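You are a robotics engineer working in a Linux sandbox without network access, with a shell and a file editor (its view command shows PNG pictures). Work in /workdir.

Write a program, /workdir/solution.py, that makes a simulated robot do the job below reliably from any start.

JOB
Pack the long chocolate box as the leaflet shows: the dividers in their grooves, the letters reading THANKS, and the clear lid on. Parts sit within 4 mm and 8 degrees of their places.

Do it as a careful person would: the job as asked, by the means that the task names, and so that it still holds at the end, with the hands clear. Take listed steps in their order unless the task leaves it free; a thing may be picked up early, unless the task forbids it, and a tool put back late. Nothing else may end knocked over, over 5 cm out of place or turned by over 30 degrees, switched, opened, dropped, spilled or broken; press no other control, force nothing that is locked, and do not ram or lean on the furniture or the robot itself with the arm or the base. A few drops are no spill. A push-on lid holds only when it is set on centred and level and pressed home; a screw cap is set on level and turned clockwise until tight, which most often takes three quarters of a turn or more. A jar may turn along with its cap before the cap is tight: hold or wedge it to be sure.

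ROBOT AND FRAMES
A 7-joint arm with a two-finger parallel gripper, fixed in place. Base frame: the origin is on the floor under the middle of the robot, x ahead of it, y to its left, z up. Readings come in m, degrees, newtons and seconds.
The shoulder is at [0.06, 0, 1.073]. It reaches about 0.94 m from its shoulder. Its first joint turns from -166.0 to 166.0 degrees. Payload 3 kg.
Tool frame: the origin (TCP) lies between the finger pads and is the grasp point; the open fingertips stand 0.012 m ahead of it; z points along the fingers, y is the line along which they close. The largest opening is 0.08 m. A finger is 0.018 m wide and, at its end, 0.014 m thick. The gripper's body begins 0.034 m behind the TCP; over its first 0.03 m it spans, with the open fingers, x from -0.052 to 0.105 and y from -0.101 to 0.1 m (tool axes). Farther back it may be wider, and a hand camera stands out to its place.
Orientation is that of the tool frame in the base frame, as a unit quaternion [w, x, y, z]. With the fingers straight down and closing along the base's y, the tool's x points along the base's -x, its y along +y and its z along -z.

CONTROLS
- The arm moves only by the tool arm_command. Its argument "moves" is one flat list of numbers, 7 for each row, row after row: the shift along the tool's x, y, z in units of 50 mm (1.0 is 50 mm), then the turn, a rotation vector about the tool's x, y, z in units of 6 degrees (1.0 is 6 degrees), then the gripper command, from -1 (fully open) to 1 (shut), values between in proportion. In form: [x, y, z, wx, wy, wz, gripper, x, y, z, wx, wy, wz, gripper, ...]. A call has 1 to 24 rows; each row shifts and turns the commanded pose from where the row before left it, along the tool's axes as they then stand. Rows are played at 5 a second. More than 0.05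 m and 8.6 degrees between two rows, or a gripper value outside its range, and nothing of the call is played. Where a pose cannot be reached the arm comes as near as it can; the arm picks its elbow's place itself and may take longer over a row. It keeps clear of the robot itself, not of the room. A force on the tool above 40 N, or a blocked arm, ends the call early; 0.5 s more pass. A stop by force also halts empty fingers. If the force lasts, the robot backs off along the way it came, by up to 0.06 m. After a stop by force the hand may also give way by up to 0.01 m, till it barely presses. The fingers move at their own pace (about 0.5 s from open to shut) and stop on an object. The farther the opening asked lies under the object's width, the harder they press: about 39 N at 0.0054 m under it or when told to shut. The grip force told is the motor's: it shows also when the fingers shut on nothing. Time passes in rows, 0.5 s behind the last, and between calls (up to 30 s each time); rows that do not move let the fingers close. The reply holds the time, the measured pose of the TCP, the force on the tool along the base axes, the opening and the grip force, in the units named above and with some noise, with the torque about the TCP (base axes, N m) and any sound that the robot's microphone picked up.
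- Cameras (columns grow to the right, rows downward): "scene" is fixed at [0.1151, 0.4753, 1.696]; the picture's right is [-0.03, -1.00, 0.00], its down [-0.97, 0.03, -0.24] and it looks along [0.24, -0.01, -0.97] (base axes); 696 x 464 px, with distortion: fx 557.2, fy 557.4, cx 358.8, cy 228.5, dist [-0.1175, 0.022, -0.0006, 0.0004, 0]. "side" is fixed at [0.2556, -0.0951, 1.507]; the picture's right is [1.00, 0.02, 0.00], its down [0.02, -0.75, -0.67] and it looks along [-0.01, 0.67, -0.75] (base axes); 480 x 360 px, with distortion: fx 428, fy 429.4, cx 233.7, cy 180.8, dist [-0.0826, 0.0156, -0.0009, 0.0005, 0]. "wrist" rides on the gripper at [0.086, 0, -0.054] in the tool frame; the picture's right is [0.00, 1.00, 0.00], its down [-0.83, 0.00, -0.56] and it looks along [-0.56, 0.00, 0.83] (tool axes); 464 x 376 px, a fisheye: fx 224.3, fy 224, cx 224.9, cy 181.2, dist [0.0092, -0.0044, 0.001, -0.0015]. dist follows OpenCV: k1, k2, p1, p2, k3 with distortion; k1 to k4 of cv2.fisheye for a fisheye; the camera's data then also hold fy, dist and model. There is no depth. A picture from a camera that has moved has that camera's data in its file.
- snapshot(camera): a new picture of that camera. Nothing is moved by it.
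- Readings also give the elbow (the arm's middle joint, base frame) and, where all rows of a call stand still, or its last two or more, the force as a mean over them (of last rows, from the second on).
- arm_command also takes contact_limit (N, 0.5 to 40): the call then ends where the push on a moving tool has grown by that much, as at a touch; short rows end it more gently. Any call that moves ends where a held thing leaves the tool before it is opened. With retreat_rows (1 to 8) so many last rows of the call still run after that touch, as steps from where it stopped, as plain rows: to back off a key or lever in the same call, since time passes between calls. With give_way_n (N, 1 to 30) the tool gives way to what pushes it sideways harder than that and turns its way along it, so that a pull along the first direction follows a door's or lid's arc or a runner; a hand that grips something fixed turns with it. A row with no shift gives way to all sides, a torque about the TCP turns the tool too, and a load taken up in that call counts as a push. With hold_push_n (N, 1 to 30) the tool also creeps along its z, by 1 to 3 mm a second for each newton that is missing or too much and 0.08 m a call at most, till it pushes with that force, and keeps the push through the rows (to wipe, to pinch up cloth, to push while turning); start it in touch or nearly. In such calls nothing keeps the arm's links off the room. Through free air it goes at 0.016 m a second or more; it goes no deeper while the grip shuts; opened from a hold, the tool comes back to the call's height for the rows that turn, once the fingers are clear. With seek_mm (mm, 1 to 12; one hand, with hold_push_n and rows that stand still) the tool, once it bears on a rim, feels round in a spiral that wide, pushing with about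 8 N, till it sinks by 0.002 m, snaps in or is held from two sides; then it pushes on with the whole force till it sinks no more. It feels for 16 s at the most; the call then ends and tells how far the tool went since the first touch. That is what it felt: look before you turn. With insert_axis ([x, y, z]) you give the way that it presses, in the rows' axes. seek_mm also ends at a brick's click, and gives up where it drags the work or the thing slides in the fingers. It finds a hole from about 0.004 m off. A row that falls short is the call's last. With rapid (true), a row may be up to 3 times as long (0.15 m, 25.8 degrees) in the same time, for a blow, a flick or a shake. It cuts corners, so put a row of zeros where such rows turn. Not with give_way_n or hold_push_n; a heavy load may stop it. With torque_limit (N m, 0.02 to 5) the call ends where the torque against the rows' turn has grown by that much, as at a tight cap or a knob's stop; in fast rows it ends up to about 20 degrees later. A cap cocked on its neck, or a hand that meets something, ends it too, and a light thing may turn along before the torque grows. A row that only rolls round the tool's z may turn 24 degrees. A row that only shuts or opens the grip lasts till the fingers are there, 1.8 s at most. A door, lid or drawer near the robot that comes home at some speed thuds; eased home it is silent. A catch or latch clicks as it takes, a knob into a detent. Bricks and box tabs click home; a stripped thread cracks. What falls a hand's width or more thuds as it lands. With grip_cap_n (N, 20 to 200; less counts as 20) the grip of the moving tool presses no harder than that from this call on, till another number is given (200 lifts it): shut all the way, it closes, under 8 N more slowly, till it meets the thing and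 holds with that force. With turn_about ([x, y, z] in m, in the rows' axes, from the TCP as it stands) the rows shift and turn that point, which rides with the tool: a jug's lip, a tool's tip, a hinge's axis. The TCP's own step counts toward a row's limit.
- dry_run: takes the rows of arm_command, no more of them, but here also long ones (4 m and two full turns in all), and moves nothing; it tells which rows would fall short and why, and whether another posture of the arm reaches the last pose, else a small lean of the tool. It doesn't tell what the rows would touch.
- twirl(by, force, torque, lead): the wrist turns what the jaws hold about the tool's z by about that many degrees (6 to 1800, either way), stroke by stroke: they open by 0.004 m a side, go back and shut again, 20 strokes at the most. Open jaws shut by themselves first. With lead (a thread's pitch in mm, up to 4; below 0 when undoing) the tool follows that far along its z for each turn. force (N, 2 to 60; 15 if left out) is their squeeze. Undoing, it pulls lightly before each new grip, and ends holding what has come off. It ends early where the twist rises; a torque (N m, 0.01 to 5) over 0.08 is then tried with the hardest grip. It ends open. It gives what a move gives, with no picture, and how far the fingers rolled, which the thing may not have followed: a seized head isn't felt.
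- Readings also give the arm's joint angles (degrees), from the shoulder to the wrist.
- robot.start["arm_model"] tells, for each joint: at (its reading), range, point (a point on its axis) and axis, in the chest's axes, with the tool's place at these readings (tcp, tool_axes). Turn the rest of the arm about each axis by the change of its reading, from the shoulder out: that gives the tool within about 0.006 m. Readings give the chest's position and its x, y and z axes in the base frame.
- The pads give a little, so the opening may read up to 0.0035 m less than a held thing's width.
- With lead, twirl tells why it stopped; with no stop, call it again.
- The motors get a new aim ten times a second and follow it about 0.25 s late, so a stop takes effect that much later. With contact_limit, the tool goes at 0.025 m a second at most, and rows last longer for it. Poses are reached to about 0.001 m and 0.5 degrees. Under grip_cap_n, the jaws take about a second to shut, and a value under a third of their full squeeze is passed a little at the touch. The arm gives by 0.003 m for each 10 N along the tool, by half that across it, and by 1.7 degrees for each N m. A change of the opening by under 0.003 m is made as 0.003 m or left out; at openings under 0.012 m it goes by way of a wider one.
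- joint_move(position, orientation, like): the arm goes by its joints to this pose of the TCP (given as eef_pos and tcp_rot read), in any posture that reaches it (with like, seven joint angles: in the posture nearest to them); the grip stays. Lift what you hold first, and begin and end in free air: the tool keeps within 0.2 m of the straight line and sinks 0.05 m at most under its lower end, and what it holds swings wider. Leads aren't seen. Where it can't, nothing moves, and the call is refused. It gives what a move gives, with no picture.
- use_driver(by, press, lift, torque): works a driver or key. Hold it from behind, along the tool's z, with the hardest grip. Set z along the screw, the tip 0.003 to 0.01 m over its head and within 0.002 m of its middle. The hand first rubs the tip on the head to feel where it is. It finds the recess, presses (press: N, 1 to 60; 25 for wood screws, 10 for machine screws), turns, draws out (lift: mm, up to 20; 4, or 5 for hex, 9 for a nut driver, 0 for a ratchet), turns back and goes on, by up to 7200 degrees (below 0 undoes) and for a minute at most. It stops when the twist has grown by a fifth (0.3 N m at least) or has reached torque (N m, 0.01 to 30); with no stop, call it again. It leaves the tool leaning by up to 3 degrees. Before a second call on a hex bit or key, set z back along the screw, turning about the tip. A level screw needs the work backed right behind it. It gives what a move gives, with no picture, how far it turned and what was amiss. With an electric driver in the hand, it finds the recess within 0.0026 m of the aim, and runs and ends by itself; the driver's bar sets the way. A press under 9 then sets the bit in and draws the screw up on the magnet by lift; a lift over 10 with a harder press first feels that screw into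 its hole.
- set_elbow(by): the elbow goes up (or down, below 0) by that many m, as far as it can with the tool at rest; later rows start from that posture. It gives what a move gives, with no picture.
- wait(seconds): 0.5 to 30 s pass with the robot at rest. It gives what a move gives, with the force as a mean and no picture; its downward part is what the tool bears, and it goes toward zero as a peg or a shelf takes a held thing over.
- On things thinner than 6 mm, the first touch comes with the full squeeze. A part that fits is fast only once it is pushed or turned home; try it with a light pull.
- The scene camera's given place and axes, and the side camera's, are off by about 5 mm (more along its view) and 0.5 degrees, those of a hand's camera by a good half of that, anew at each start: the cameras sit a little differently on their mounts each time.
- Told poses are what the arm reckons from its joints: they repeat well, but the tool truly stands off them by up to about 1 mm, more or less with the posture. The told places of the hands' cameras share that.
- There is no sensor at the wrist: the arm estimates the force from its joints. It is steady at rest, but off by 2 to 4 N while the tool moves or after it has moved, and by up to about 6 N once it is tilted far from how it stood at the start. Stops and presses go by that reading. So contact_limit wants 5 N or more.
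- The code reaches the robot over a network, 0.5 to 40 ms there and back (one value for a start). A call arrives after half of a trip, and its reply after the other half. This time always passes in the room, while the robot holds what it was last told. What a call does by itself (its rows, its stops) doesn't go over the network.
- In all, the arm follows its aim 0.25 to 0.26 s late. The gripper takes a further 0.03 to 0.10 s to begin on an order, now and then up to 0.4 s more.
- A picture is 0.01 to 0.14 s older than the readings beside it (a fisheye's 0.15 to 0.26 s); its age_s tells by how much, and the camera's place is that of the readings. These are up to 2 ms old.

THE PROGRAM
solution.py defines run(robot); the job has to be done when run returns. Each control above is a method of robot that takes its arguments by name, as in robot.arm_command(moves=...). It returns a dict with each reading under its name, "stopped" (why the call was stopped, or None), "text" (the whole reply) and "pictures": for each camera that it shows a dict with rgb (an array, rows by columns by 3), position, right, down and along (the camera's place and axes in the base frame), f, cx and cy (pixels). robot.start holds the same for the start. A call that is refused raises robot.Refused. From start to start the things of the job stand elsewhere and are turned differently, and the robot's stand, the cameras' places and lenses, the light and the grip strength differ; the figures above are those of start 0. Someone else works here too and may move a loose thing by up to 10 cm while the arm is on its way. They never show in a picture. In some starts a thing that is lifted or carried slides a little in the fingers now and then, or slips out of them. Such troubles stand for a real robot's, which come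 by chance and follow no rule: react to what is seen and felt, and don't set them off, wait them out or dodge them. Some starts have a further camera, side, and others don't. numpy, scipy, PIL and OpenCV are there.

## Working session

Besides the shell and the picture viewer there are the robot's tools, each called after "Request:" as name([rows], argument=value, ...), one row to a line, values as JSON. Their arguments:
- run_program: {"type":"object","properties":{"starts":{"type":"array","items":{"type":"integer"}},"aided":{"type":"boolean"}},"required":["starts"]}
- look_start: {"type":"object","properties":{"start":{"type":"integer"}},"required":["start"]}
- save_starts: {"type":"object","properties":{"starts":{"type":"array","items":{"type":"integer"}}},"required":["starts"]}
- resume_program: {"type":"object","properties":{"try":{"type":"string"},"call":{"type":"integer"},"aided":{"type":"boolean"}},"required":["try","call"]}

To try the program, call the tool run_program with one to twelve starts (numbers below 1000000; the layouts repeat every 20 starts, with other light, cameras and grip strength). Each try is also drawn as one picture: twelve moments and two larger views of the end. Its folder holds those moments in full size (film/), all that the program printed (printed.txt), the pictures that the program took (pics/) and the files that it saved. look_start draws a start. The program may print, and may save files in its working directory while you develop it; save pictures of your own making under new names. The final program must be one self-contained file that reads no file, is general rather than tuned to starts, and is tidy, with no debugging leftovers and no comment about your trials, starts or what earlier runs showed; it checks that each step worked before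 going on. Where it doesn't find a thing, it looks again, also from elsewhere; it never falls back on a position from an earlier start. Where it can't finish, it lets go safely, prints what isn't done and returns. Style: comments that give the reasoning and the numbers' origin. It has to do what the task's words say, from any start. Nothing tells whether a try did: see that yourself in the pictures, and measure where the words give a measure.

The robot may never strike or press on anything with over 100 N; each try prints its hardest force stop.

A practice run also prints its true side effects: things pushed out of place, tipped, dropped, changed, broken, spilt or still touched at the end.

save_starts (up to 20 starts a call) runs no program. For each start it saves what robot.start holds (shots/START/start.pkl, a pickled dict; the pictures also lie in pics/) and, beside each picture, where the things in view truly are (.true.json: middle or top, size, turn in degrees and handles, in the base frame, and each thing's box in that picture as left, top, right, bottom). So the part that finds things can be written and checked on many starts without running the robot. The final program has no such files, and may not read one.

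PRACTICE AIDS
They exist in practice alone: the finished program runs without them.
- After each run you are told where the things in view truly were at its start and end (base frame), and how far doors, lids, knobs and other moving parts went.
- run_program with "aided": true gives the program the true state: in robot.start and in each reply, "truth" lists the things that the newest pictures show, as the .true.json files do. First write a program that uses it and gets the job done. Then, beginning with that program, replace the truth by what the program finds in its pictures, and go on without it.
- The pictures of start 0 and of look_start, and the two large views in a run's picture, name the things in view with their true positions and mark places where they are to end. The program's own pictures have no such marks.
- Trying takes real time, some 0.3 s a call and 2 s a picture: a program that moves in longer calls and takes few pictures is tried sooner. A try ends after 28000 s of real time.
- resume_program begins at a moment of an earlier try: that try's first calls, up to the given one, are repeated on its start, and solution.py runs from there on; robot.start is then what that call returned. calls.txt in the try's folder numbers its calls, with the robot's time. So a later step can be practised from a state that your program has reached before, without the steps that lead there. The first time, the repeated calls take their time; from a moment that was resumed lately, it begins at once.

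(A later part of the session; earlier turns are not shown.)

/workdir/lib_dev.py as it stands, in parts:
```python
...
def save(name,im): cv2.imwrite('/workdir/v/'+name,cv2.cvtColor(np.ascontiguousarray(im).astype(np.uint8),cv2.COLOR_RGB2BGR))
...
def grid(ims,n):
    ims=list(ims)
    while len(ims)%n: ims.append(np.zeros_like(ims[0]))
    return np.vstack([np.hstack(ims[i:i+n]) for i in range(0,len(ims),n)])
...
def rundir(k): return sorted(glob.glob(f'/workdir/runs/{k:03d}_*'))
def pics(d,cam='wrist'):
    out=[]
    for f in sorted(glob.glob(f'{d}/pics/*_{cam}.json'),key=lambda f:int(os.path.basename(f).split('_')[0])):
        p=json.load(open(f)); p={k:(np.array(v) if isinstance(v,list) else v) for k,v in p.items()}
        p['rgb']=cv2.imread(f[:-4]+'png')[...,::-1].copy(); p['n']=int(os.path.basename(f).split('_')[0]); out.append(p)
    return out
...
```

Request:
run_program(starts=[21,22,23,6,8,49,32,13,54,25])

```text
start 21: the program ran to its end; ended at 8 s after 7 calls; force stops 0; side effects: none; picture: runs/008_start21/film.png
truly, at the start (base frame, m): long chocolate box middle [0.374, 0.546, 0.729], turned -46.0 degrees; card divider middle [0.146, 0.606, 0.743], turned -25.0 degrees; card divider middle [0.161, 0.639, 0.743], turned -25.0 degrees; card divider middle [0.177, 0.671, 0.743], turned -25.0 degrees; card divider middle [0.192, 0.704, 0.743], turned -25.0 degrees; card divider middle [0.207, 0.736, 0.743], turned -25.0 degrees; pink letter chocolate middle [0.549, 0.302, 0.737], turned 141.0 degrees; yellow letter chocolate middle [0.44, 0.615, 0.732], turned -50.0 degrees; green letter chocolate middle [0.331, 0.331, 0.732], turned -80.0 degrees; blue letter chocolate middle [0.26, 0.374, 0.732], turned 18.0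 degrees; orange letter chocolate middle [0.482, 0.429, 0.74], turned 62.0 degrees; purple letter chocolate middle [0.531, 0.534, 0.732], turned -119.0 degrees; clear chocolate box lid middle [0.272, 0.478, 0.736], turned 134.0 degrees; setting board middle [0.501, 0.367, 0.724], turned -48.0 degrees; sealed wafer carton middle [0.825, 0.165, 0.791], turned -60.0 degrees
truly, at the end (base frame, m): long chocolate box middle [0.374, 0.546, 0.729], turned -46.0 degrees; card divider middle [0.146, 0.606, 0.743], turned -25.0 degrees; card divider middle [0.161, 0.639, 0.743], turned -25.0 degrees; card divider middle [0.177, 0.671, 0.743], turned -25.0 degrees; card divider middle [0.192, 0.704, 0.743], turned -25.0 degrees; card divider middle [0.207, 0.736, 0.743], turned -25.0 degrees; pink letter chocolate middle [0.549, 0.302, 0.737], turned 141.0 degrees; yellow letter chocolate middle [0.44, 0.615, 0.732], turned -50.0 degrees; green letter chocolate middle [0.331, 0.331, 0.732], turned -80.0 degrees; blue letter chocolate middle [0.26, 0.374, 0.732], turned 18.0 degrees; orange letter chocolate middle [0.482, 0.429, 0.74], turned 62.0 degrees; purple letter chocolate middle [0.531, 0.534, 0.732], turned -119.0 degrees; clear chocolate box lid middle [0.272, 0.478, 0.736], turned 134.0 degrees; setting board middle [0.501, 0.367, 0.724], turned -48.0 degrees

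start 22: the program ran to its end; ended at 8 s after 7 calls; force stops 0; side effects: none; picture: runs/008_start22/film.png
truly, at the start (base frame, m): long chocolate box middle [0.061, 0.703, 0.729], turned 57.0 degrees; card divider middle [0.105, 0.545, 0.743], turned -32.0 degrees; card divider middle [0.124, 0.576, 0.743], turned -32.0 degrees; card divider middle [0.144, 0.606, 0.743], turned -32.0 degrees; card divider middle [0.163, 0.637, 0.743], turned -32.0 degrees; card divider middle [0.182, 0.667, 0.743], turned -32.0 degrees; pink letter chocolate middle [0.232, 0.572, 0.732], turned 83.0 degrees; yellow letter chocolate middle [0.45, 0.281, 0.738], turned 99.0 degrees; green letter chocolate middle [0.312, 0.5, 0.732], turned 11.0 degrees; blue letter chocolate middle [0.268, 0.378, 0.732], turned -72.0 degrees; orange letter chocolate middle [0.231, 0.429, 0.732], turned 36.0 degrees; purple letter chocolate middle [0.547, 0.508, 0.732], turned -171.0 degrees; clear chocolate box lid middle [0.363, 0.622, 0.736], turned -42.0 degrees; divider rack middle [0.144, 0.606, 0.729], turned -32.0 degrees; setting board middle [0.431, 0.368, 0.724], turned -45.0 degrees
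truly, at the end (base frame, m): long chocolate box middle [0.061, 0.703, 0.729], turned 57.0 degrees; card divider middle [0.105, 0.545, 0.743], turned -32.0 degrees; card divider middle [0.124, 0.576, 0.743], turned -32.0 degrees; card divider middle [0.144, 0.606, 0.743], turned -32.0 degrees; card divider middle [0.163, 0.637, 0.743], turned -32.0 degrees; card divider middle [0.182, 0.667, 0.743], turned -32.0 degrees; pink letter chocolate middle [0.232, 0.572, 0.732], turned 83.0 degrees; yellow letter chocolate middle [0.45, 0.281, 0.738], turned 99.0 degrees; green letter chocolate middle [0.312, 0.5, 0.732], turned 11.0 degrees; blue letter chocolate middle [0.268, 0.378, 0.732], turned -72.0 degrees; orange letter chocolate middle [0.231, 0.429, 0.732], turned 36.0 degrees; purple letter chocolate middle [0.547, 0.508, 0.732], turned -171.0 degrees; clear chocolate box lid middle [0.363, 0.622, 0.736], turned -42.0 degrees; setting board middle [0.431, 0.368, 0.724], turned -45.0 degrees; chocolate leaflet middle [0.434, 0.758, 0.853], turned -46.0 degrees; divider rack middle [0.144, 0.606, 0.729], turned -32.0 degrees

start 23: the program ran to its end; ended at 7 s after 7 calls; force stops 0; side effects: none; picture: runs/008_start23/film.png
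truly, at the start (base frame, m): long chocolate box middle [0.333, 0.165, 0.729], turned -87.0 degrees; card divider middle [0.28, 0.33, 0.743], turned -86.0 degrees; card divider middle [0.315, 0.332, 0.743], turned -86.0 degrees; card divider middle [0.351, 0.335, 0.743], turned -86.0 degrees; card divider middle [0.387, 0.337, 0.743], turned -86.0 degrees; card divider middle [0.423, 0.339, 0.743], turned -86.0 degrees; pink letter chocolate middle [0.396, -0.18, 0.736], turned 174.0 degrees; yellow letter chocolate middle [0.36, -0.017, 0.736], turned -90.0 degrees; green letter chocolate middle [0.424, 0.069, 0.732], turned -21.0 degrees; blue letter chocolate middle [0.456, 0.006, 0.732], turned -167.0 degrees; orange letter chocolate middle [0.291, -0.025, 0.732], turned -74.0 degrees; purple letter chocolate middle [0.262, 0.029, 0.732], turned 77.0 degrees; clear chocolate box lid middle [0.55, 0.151, 0.736], turned -87.0 degrees; divider rack middle [0.351, 0.335, 0.729], turned -86.0 degrees
truly, at the end (base frame, m): long chocolate box middle [0.333, 0.165, 0.729], turned -87.0 degrees; card divider middle [0.28, 0.33, 0.743], turned -86.0 degrees; card divider middle [0.315, 0.332, 0.743], turned -86.0 degrees; card divider middle [0.351, 0.335, 0.743], turned -86.0 degrees; card divider middle [0.387, 0.337, 0.743], turned -86.0 degrees; card divider middle [0.423, 0.339, 0.743], turned -86.0 degrees; pink letter chocolate middle [0.396, -0.18, 0.736], turned 174.0 degrees; yellow letter chocolate middle [0.36, -0.017, 0.736], turned -90.0 degrees; green letter chocolate middle [0.424, 0.069, 0.732], turned -21.0 degrees; blue letter chocolate middle [0.456, 0.006, 0.732], turned -167.0 degrees; orange letter chocolate middle [0.291, -0.025, 0.732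], turned -74.0 degrees; purple letter chocolate middle [0.262, 0.029, 0.732], turned 77.0 degrees; clear chocolate box lid middle [0.55, 0.151, 0.736], turned -87.0 degrees; setting board middle [0.429, -0.102, 0.724], turned -93.0 degrees; chocolate leaflet middle [0.699, 0.12, 0.853], turned -90.0 degrees

start 6: the program ran to its end; ended at 6 s after 7 calls; force stops 0; side effects: none; picture: runs/008_start6/film.png
truly, at the start (base frame, m): long chocolate box middle [0.535, 0.12, 0.729], turned -90.0 degrees; card divider middle [0.437, 0.369, 0.743], turned -82.0 degrees; card divider middle [0.473, 0.375, 0.743], turned -82.0 degrees; card divider middle [0.509, 0.38, 0.743], turned -82.0 degrees; card divider middle [0.544, 0.385, 0.743], turned -82.0 degrees; card divider middle [0.58, 0.391, 0.743], turned -82.0 degrees; pink letter chocolate middle [0.368, -0.005, 0.732], turned -161.0 degrees; yellow letter chocolate middle [0.4, 0.124, 0.732], turned 81.0 degrees; green letter chocolate middle [0.664, -0.18, 0.736], turned -97.0 degrees; blue letter chocolate middle [0.389, 0.252, 0.732], turned -28.0 degrees; orange letter chocolate middle [0.508, -0.177, 0.735], turned 179.0 degrees; purple letter chocolate middle [0.456, 0.064, 0.732], turned -81.0 degrees; clear chocolate box lid middle [0.633, 0.149, 0.736], turned -76.0 degrees; divider rack middle [0.509, 0.38, 0.729], turned -82.0 degrees; peach wrapping sheet middle [0.1, 0.595, 0.62], its own corners [[-0.025, 0.72, 0.62], [-0.025, 0.47, 0.62], [0.225, 0.47, 0.62], [0.225, 0.72, 0.62]], 100% lying open
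truly, at the end (base frame, m): long chocolate box middle [0.535, 0.12, 0.729], turned -90.0 degrees; card divider middle [0.437, 0.369, 0.743], turned -82.0 degrees; card divider middle [0.473, 0.375, 0.743], turned -82.0 degrees; card divider middle [0.509, 0.38, 0.743], turned -82.0 degrees; card divider middle [0.544, 0.385, 0.743], turned -82.0 degrees; card divider middle [0.58, 0.391, 0.743], turned -82.0 degrees; pink letter chocolate middle [0.368, -0.005, 0.732], turned -161.0 degrees; yellow letter chocolate middle [0.4, 0.124, 0.732], turned 81.0 degrees; green letter chocolate middle [0.664, -0.18, 0.736], turned -97.0 degrees; blue letter chocolate middle [0.389, 0.252, 0.732], turned -28.0 degrees; orange letter chocolate middle [0.508, -0.177, 0.735], turned 179.0 degrees; purple letter chocolate middle [0.456, 0.064, 0.732], turned -81.0 degrees; clear chocolate box lid middle [0.633, 0.149, 0.736], turned -76.0 degrees; setting board middle [0.576, -0.088, 0.724], turned -97.0 degrees; chocolate leaflet middle [0.799, 0.12, 0.853], turned -90.0 degrees

start 8: the program ran to its end; ended at 7 s after 7 calls; force stops 0; side effects: none; picture: runs/008_start8/film.png
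truly, at the start (base frame, m): long chocolate box middle [0.735, 0.12, 0.729], turned -90.0 degrees; card divider middle [0.686, 0.36, 0.743], turned -100.0 degrees; card divider middle [0.722, 0.354, 0.743], turned -100.0 degrees; card divider middle [0.757, 0.347, 0.743], turned -100.0 degrees; card divider middle [0.793, 0.341, 0.743], turned -100.0 degrees; card divider middle [0.828, 0.335, 0.743], turned -100.0 degrees; pink letter chocolate middle [0.594, 0.125, 0.732], turned -167.0 degrees; yellow letter chocolate middle [0.658, 0.018, 0.732], turned -141.0 degrees; green letter chocolate middle [0.656, 0.158, 0.732], turned 71.0 degrees; blue letter chocolate middle [0.63, -0.107, 0.736], turned 114.0 degrees; orange letter chocolate middle [0.55, -0.025, 0.732], turned 123.0 degrees; purple letter chocolate middle [0.627, 0.216, 0.732], turned 113.0 degrees; clear chocolate box lid middle [0.812, 0.152, 0.736], turned -88.0 degrees
truly, at the end (base frame, m): long chocolate box middle [0.735, 0.12, 0.729], turned -90.0 degrees; card divider middle [0.686, 0.36, 0.743], turned -100.0 degrees; card divider middle [0.722, 0.354, 0.743], turned -100.0 degrees; card divider middle [0.757, 0.347, 0.743], turned -100.0 degrees; card divider middle [0.793, 0.341, 0.743], turned -100.0 degrees; card divider middle [0.828, 0.335, 0.743], turned -100.0 degrees; pink letter chocolate middle [0.594, 0.125, 0.732], turned -167.0 degrees; yellow letter chocolate middle [0.658, 0.018, 0.732], turned -141.0 degrees; green letter chocolate middle [0.656, 0.158, 0.732], turned 71.0 degrees; blue letter chocolate middle [0.63, -0.107, 0.736], turned 114.0 degrees; orange letter chocolate middle [0.55, -0.025, 0.732], turned 123.0 degrees; purple letter chocolate middle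 [0.627, 0.216, 0.732], turned 113.0 degrees; clear chocolate box lid middle [0.812, 0.152, 0.736], turned -88.0 degrees; setting board middle [0.749, -0.097, 0.724], turned -87.0 degrees

start 49: the program ran to its end; ended at 8 s after 7 calls; force stops 0; side effects: none; picture: runs/008_start49/film.png
truly, at the start (base frame, m): long chocolate box middle [0.255, 0.561, 0.729], turned -51.0 degrees; card divider middle [0.021, 0.622, 0.743], turned -61.0 degrees; card divider middle [0.052, 0.639, 0.743], turned -61.0 degrees; card divider middle [0.084, 0.656, 0.743], turned -61.0 degrees; card divider middle [0.116, 0.674, 0.743], turned -61.0 degrees; card divider middle [0.147, 0.691, 0.743], turned -61.0 degrees; pink letter chocolate middle [0.631, 0.561, 0.732], turned 57.0 degrees; yellow letter chocolate middle [0.151, 0.459, 0.732], turned -134.0 degrees; green letter chocolate middle [0.484, 0.472, 0.74], turned 132.0 degrees; blue letter chocolate middle [0.277, 0.319, 0.732], turned 69.0 degrees; orange letter chocolate middle [0.231, 0.389, 0.732], turned 27.0 degrees; purple letter chocolate middle [0.441, 0.443, 0.74], turned 95.0 degrees; clear chocolate box lid middle [0.315, 0.629, 0.736], turned -40.0 degrees; setting board middle [0.452, 0.377, 0.724], turned -52.0 degrees; sealed wafer carton middle [0.754, 0.165, 0.791], turned -60.0 degrees
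truly, at the end (base frame, m): long chocolate box middle [0.255, 0.561, 0.729], turned -51.0 degrees; card divider middle [0.021, 0.622, 0.743], turned -61.0 degrees; card divider middle [0.052, 0.639, 0.743], turned -61.0 degrees; card divider middle [0.084, 0.656, 0.743], turned -61.0 degrees; card divider middle [0.116, 0.674, 0.743], turned -61.0 degrees; card divider middle [0.147, 0.691, 0.743], turned -61.0 degrees; pink letter chocolate middle [0.631, 0.561, 0.732], turned 57.0 degrees; yellow letter chocolate middle [0.151, 0.459, 0.732], turned -134.0 degrees; green letter chocolate middle [0.484, 0.472, 0.74], turned 132.0 degrees; blue letter chocolate middle [0.277, 0.319, 0.732], turned 69.0 degrees; orange letter chocolate middle [0.231, 0.389, 0.732], turned 27.0 degrees; purple letter chocolate middle [0.441, 0.443, 0.74], turned 95.0 degrees; clear chocolate box lid middle [0.315, 0.629, 0.736], turned -40.0 degrees; setting board middle [0.452, 0.377, 0.724], turned -52.0 degrees; chocolate leaflet middle [0.406, 0.766, 0.853], turned -49.0 degrees

start 32: the program ran to its end; ended at 7 s after 7 calls; force stops 0; side effects: none; picture: runs/008_start32/film.png
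truly, at the start (base frame, m): long chocolate box middle [0.073, 0.728, 0.729], turned 55.0 degrees; card divider middle [0.17, 0.562, 0.743], turned -50.0 degrees; card divider middle [0.198, 0.585, 0.743], turned -50.0 degrees; card divider middle [0.225, 0.608, 0.743], turned -50.0 degrees; card divider middle [0.253, 0.631, 0.743], turned -50.0 degrees; card divider middle [0.28, 0.654, 0.743], turned -50.0 degrees; pink letter chocolate middle [0.385, 0.306, 0.737], turned 157.0 degrees; yellow letter chocolate middle [0.4, 0.242, 0.732], turned -116.0 degrees; green letter chocolate middle [0.649, 0.468, 0.732], turned -34.0 degrees; blue letter chocolate middle [0.406, 0.398, 0.732], turned -84.0 degrees; orange letter chocolate middle [0.31, 0.55, 0.732], turned -122.0 degrees; purple letter chocolate middle [0.361, 0.438, 0.732], turned -47.0 degrees; clear chocolate box lid middle [0.442, 0.612, 0.736], turned -45.0 degrees; divider rack middle [0.225, 0.608, 0.729], turned -50.0 degrees; setting board middle [0.497, 0.355, 0.724], turned -47.0 degrees; chocolate leaflet middle [0.548, 0.716, 0.853], turned -46.0 degrees
truly, at the end (base frame, m): long chocolate box middle [0.073, 0.728, 0.729], turned 55.0 degrees; card divider middle [0.17, 0.562, 0.743], turned -50.0 degrees; card divider middle [0.198, 0.585, 0.743], turned -50.0 degrees; card divider middle [0.225, 0.608, 0.743], turned -50.0 degrees; card divider middle [0.253, 0.631, 0.743], turned -50.0 degrees; card divider middle [0.28, 0.654, 0.743], turned -50.0 degrees; pink letter chocolate middle [0.385, 0.306, 0.737], turned 157.0 degrees; yellow letter chocolate middle [0.4, 0.242, 0.732], turned -116.0 degrees; green letter chocolate middle [0.649, 0.468, 0.732], turned -34.0 degrees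; blue letter chocolate middle [0.406, 0.398, 0.732], turned -84.0 degrees; orange letter chocolate middle [0.31, 0.55, 0.732], turned -122.0 degrees; purple letter chocolate middle [0.361, 0.438, 0.732], turned -47.0 degrees; clear chocolate box lid middle [0.442, 0.612, 0.736], turned -45.0 degrees; setting board middle [0.497, 0.355, 0.724], turned -47.0 degrees; divider rack middle [0.225, 0.608, 0.729], turned -50.0 degrees

start 13: the program ran to its end; ended at 8 s after 7 calls; force stops 0; side effects: none; picture: runs/008_start13/film.png
truly, at the start (base frame, m): long chocolate box middle [0.288, 0.37, 0.729], turned -121.0 degrees; card divider middle [0.106, 0.584, 0.743], turned -8.0 degrees; card divider middle [0.111, 0.62, 0.743], turned -8.0 degrees; card divider middle [0.116, 0.656, 0.743], turned -8.0 degrees; card divider middle [0.121, 0.691, 0.743], turned -8.0 degrees; card divider middle [0.127, 0.727, 0.743], turned -8.0 degrees; pink letter chocolate middle [0.206, 0.437, 0.732], turned 16.0 degrees; yellow letter chocolate middle [0.483, 0.401, 0.74], turned -105.0 degrees; green letter chocolate middle [0.298, 0.202, 0.732], turned 27.0 degrees; blue letter chocolate middle [0.626, 0.438, 0.732], turned -83.0 degrees; orange letter chocolate middle [0.365, 0.183, 0.732], turned 58.0 degrees; purple letter chocolate middle [0.212, 0.51, 0.732], turned 18.0 degrees; clear chocolate box lid middle [0.348, 0.552, 0.736], turned -49.0 degrees; setting board middle [0.451, 0.3, 0.724], turned -46.0 degrees; sealed wafer carton middle [0.754, 0.095, 0.791], turned -59.0 degrees; chocolate leaflet middle [0.462, 0.655, 0.853], turned -46.0 degrees
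truly, at the end (base frame, m): long chocolate box middle [0.288, 0.37, 0.729], turned -121.0 degrees; card divider middle [0.106, 0.584, 0.743], turned -8.0 degrees; card divider middle [0.111, 0.62, 0.743], turned -8.0 degrees; card divider middle [0.116, 0.656, 0.743], turned -8.0 degrees; card divider middle [0.121, 0.691, 0.743], turned -8.0 degrees; card divider middle [0.127, 0.727, 0.743], turned -8.0 degrees; pink letter chocolate middle [0.206, 0.437, 0.732], turned 16.0 degrees; yellow letter chocolate middle [0.483, 0.401, 0.74], turned -105.0 degrees; green letter chocolate middle [0.298, 0.202, 0.732], turned 27.0 degrees; blue letter chocolate middle [0.626, 0.438, 0.732], turned -83.0 degrees; orange letter chocolate middle [0.365, 0.183, 0.732], turned 58.0 degrees; purple letter chocolate middle [0.212, 0.51, 0.732], turned 18.0 degrees; clear chocolate box lid middle [0.348, 0.552, 0.736], turned -49.0 degrees; setting board middle [0.451, 0.3, 0.724], turned -46.0 degrees; chocolate leaflet middle [0.462, 0.655, 0.853], turned -46.0 degrees

start 54: the program ran to its end; ended at 7 s after 7 calls; force stops 0; side effects: none; picture: runs/008_start54/film.png
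truly, at the start (base frame, m): long chocolate box middle [0.32, 0.639, 0.729], turned 123.0 degrees; card divider middle [0.103, 0.727, 0.743], turned -57.0 degrees; card divider middle [0.133, 0.747, 0.743], turned -57.0 degrees; card divider middle [0.163, 0.767, 0.743], turned -57.0 degrees; card divider middle [0.193, 0.786, 0.743], turned -57.0 degrees; card divider middle [0.223, 0.806, 0.743], turned -57.0 degrees; pink letter chocolate middle [0.611, 0.508, 0.732], turned 105.0 degrees; yellow letter chocolate middle [0.192, 0.58, 0.732], turned 107.0 degrees; green letter chocolate middle [0.39, 0.399, 0.739], turned -14.0 degrees; blue letter chocolate middle [0.25, 0.484, 0.732], turned -56.0 degrees; orange letter chocolate middle [0.304, 0.422, 0.732], turned -168.0 degrees; purple letter chocolate middle [0.475, 0.561, 0.732], turned -2.0 degrees; clear chocolate box lid middle [0.428, 0.698, 0.736], turned -46.0 degrees
truly, at the end (base frame, m): long chocolate box middle [0.32, 0.639, 0.729], turned 123.0 degrees; card divider middle [0.103, 0.727, 0.743], turned -57.0 degrees; card divider middle [0.133, 0.747, 0.743], turned -57.0 degrees; card divider middle [0.163, 0.767, 0.743], turned -57.0 degrees; card divider middle [0.193, 0.786, 0.743], turned -57.0 degrees; card divider middle [0.223, 0.806, 0.743], turned -57.0 degrees; pink letter chocolate middle [0.611, 0.508, 0.732], turned 105.0 degrees; yellow letter chocolate middle [0.192, 0.58, 0.732], turned 107.0 degrees; green letter chocolate middle [0.39, 0.399, 0.739], turned -14.0 degrees; blue letter chocolate middle [0.25, 0.484, 0.732], turned -56.0 degrees; orange letter chocolate middle [0.304, 0.422, 0.732], turned -168.0 degrees; purple letter chocolate middle [0.475, 0.561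, 0.732], turned -2.0 degrees; clear chocolate box lid middle [0.428, 0.698, 0.736], turned -46.0 degrees; setting board middle [0.502, 0.439, 0.724], turned -45.0 degrees; chocolate leaflet middle [0.51, 0.82, 0.853], turned -44.0 degrees

start 25: the program ran to its end; ended at 7 s after 7 calls; force stops 0; side effects: none; picture: runs/008_start25/film.png
truly, at the start (base frame, m): long chocolate box middle [0.394, -0.182, 0.729], turned -65.0 degrees; card divider middle [0.523, -0.041, 0.743], turned -149.0 degrees; card divider middle [0.541, -0.072, 0.743], turned -149.0 degrees; card divider middle [0.56, -0.102, 0.743], turned -149.0 degrees; card divider middle [0.579, -0.133, 0.743], turned -149.0 degrees; card divider middle [0.598, -0.164, 0.743], turned -149.0 degrees; pink letter chocolate middle [0.151, -0.29, 0.732], turned -153.0 degrees; yellow letter chocolate middle [0.177, -0.229, 0.732], turned -4.0 degrees; green letter chocolate middle [0.271, -0.244, 0.732], turned 60.0 degrees; blue letter chocolate middle [0.381, -0.494, 0.732], turned -7.0 degrees; orange letter chocolate middle [0.217, -0.464, 0.736], turned -140.0 degrees; purple letter chocolate middle [0.395, -0.327, 0.732], turned 138.0 degrees; clear chocolate box lid middle [0.505, -0.32, 0.736], turned -131.0 degrees; divider rack middle [0.56, -0.102, 0.729], turned -149.0 degrees
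truly, at the end (base frame, m): long chocolate box middle [0.394, -0.182, 0.729], turned -65.0 degrees; card divider middle [0.523, -0.041, 0.743], turned -149.0 degrees; card divider middle [0.541, -0.072, 0.743], turned -149.0 degrees; card divider middle [0.56, -0.102, 0.743], turned -149.0 degrees; card divider middle [0.579, -0.133, 0.743], turned -149.0 degrees; card divider middle [0.598, -0.164, 0.743], turned -149.0 degrees; pink letter chocolate middle [0.151, -0.29, 0.732], turned -153.0 degrees; yellow letter chocolate middle [0.177, -0.229, 0.732], turned -4.0 degrees; green letter chocolate middle [0.271, -0.244, 0.732], turned 60.0 degrees; blue letter chocolate middle [0.381, -0.494, 0.732], turned -7.0 degrees; orange letter chocolate middle [0.217, -0.464, 0.736], turned -140.0 degrees; purple letter chocolate middle [0.395, -0.327, 0.732], turned 138.0 degrees; clear chocolate box lid middle [0.505, -0.32, 0.736], turned -131.0 degrees; setting board middle [0.257, -0.391, 0.724], turned -134.0 degrees
```

```bash
cd /workdir; ls; cat runs/008_*/printed.txt; python3 -c "
from lib_dev import *
ims=[]
for d in rundir(8):
    P=pics(d)[1:]; print(d,len(P)); ims.append(P[1]['rgb'][:335])
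P=pics(rundir(8)[1])[1:]
ims+= [P[0]['rgb'][:335],P[2]['rgb'][:335]]
save('a.png',grid(ims,4))
"
```

```text
c1.py
cal0.npy
lib_dev.py
m1.py
m2.py
meas.py
pics
runs
shots
solution.py
start0
tour2.pkl
v
/workdir/runs/008_start13 3
/workdir/runs/008_start21 3
/workdir/runs/008_start22 3
/workdir/runs/008_start23 3
/workdir/runs/008_start25 3
/workdir/runs/008_start32 3
/workdir/runs/008_start49 3
/workdir/runs/008_start54 3
/workdir/runs/008_start6 3
/workdir/runs/008_start8 3
```

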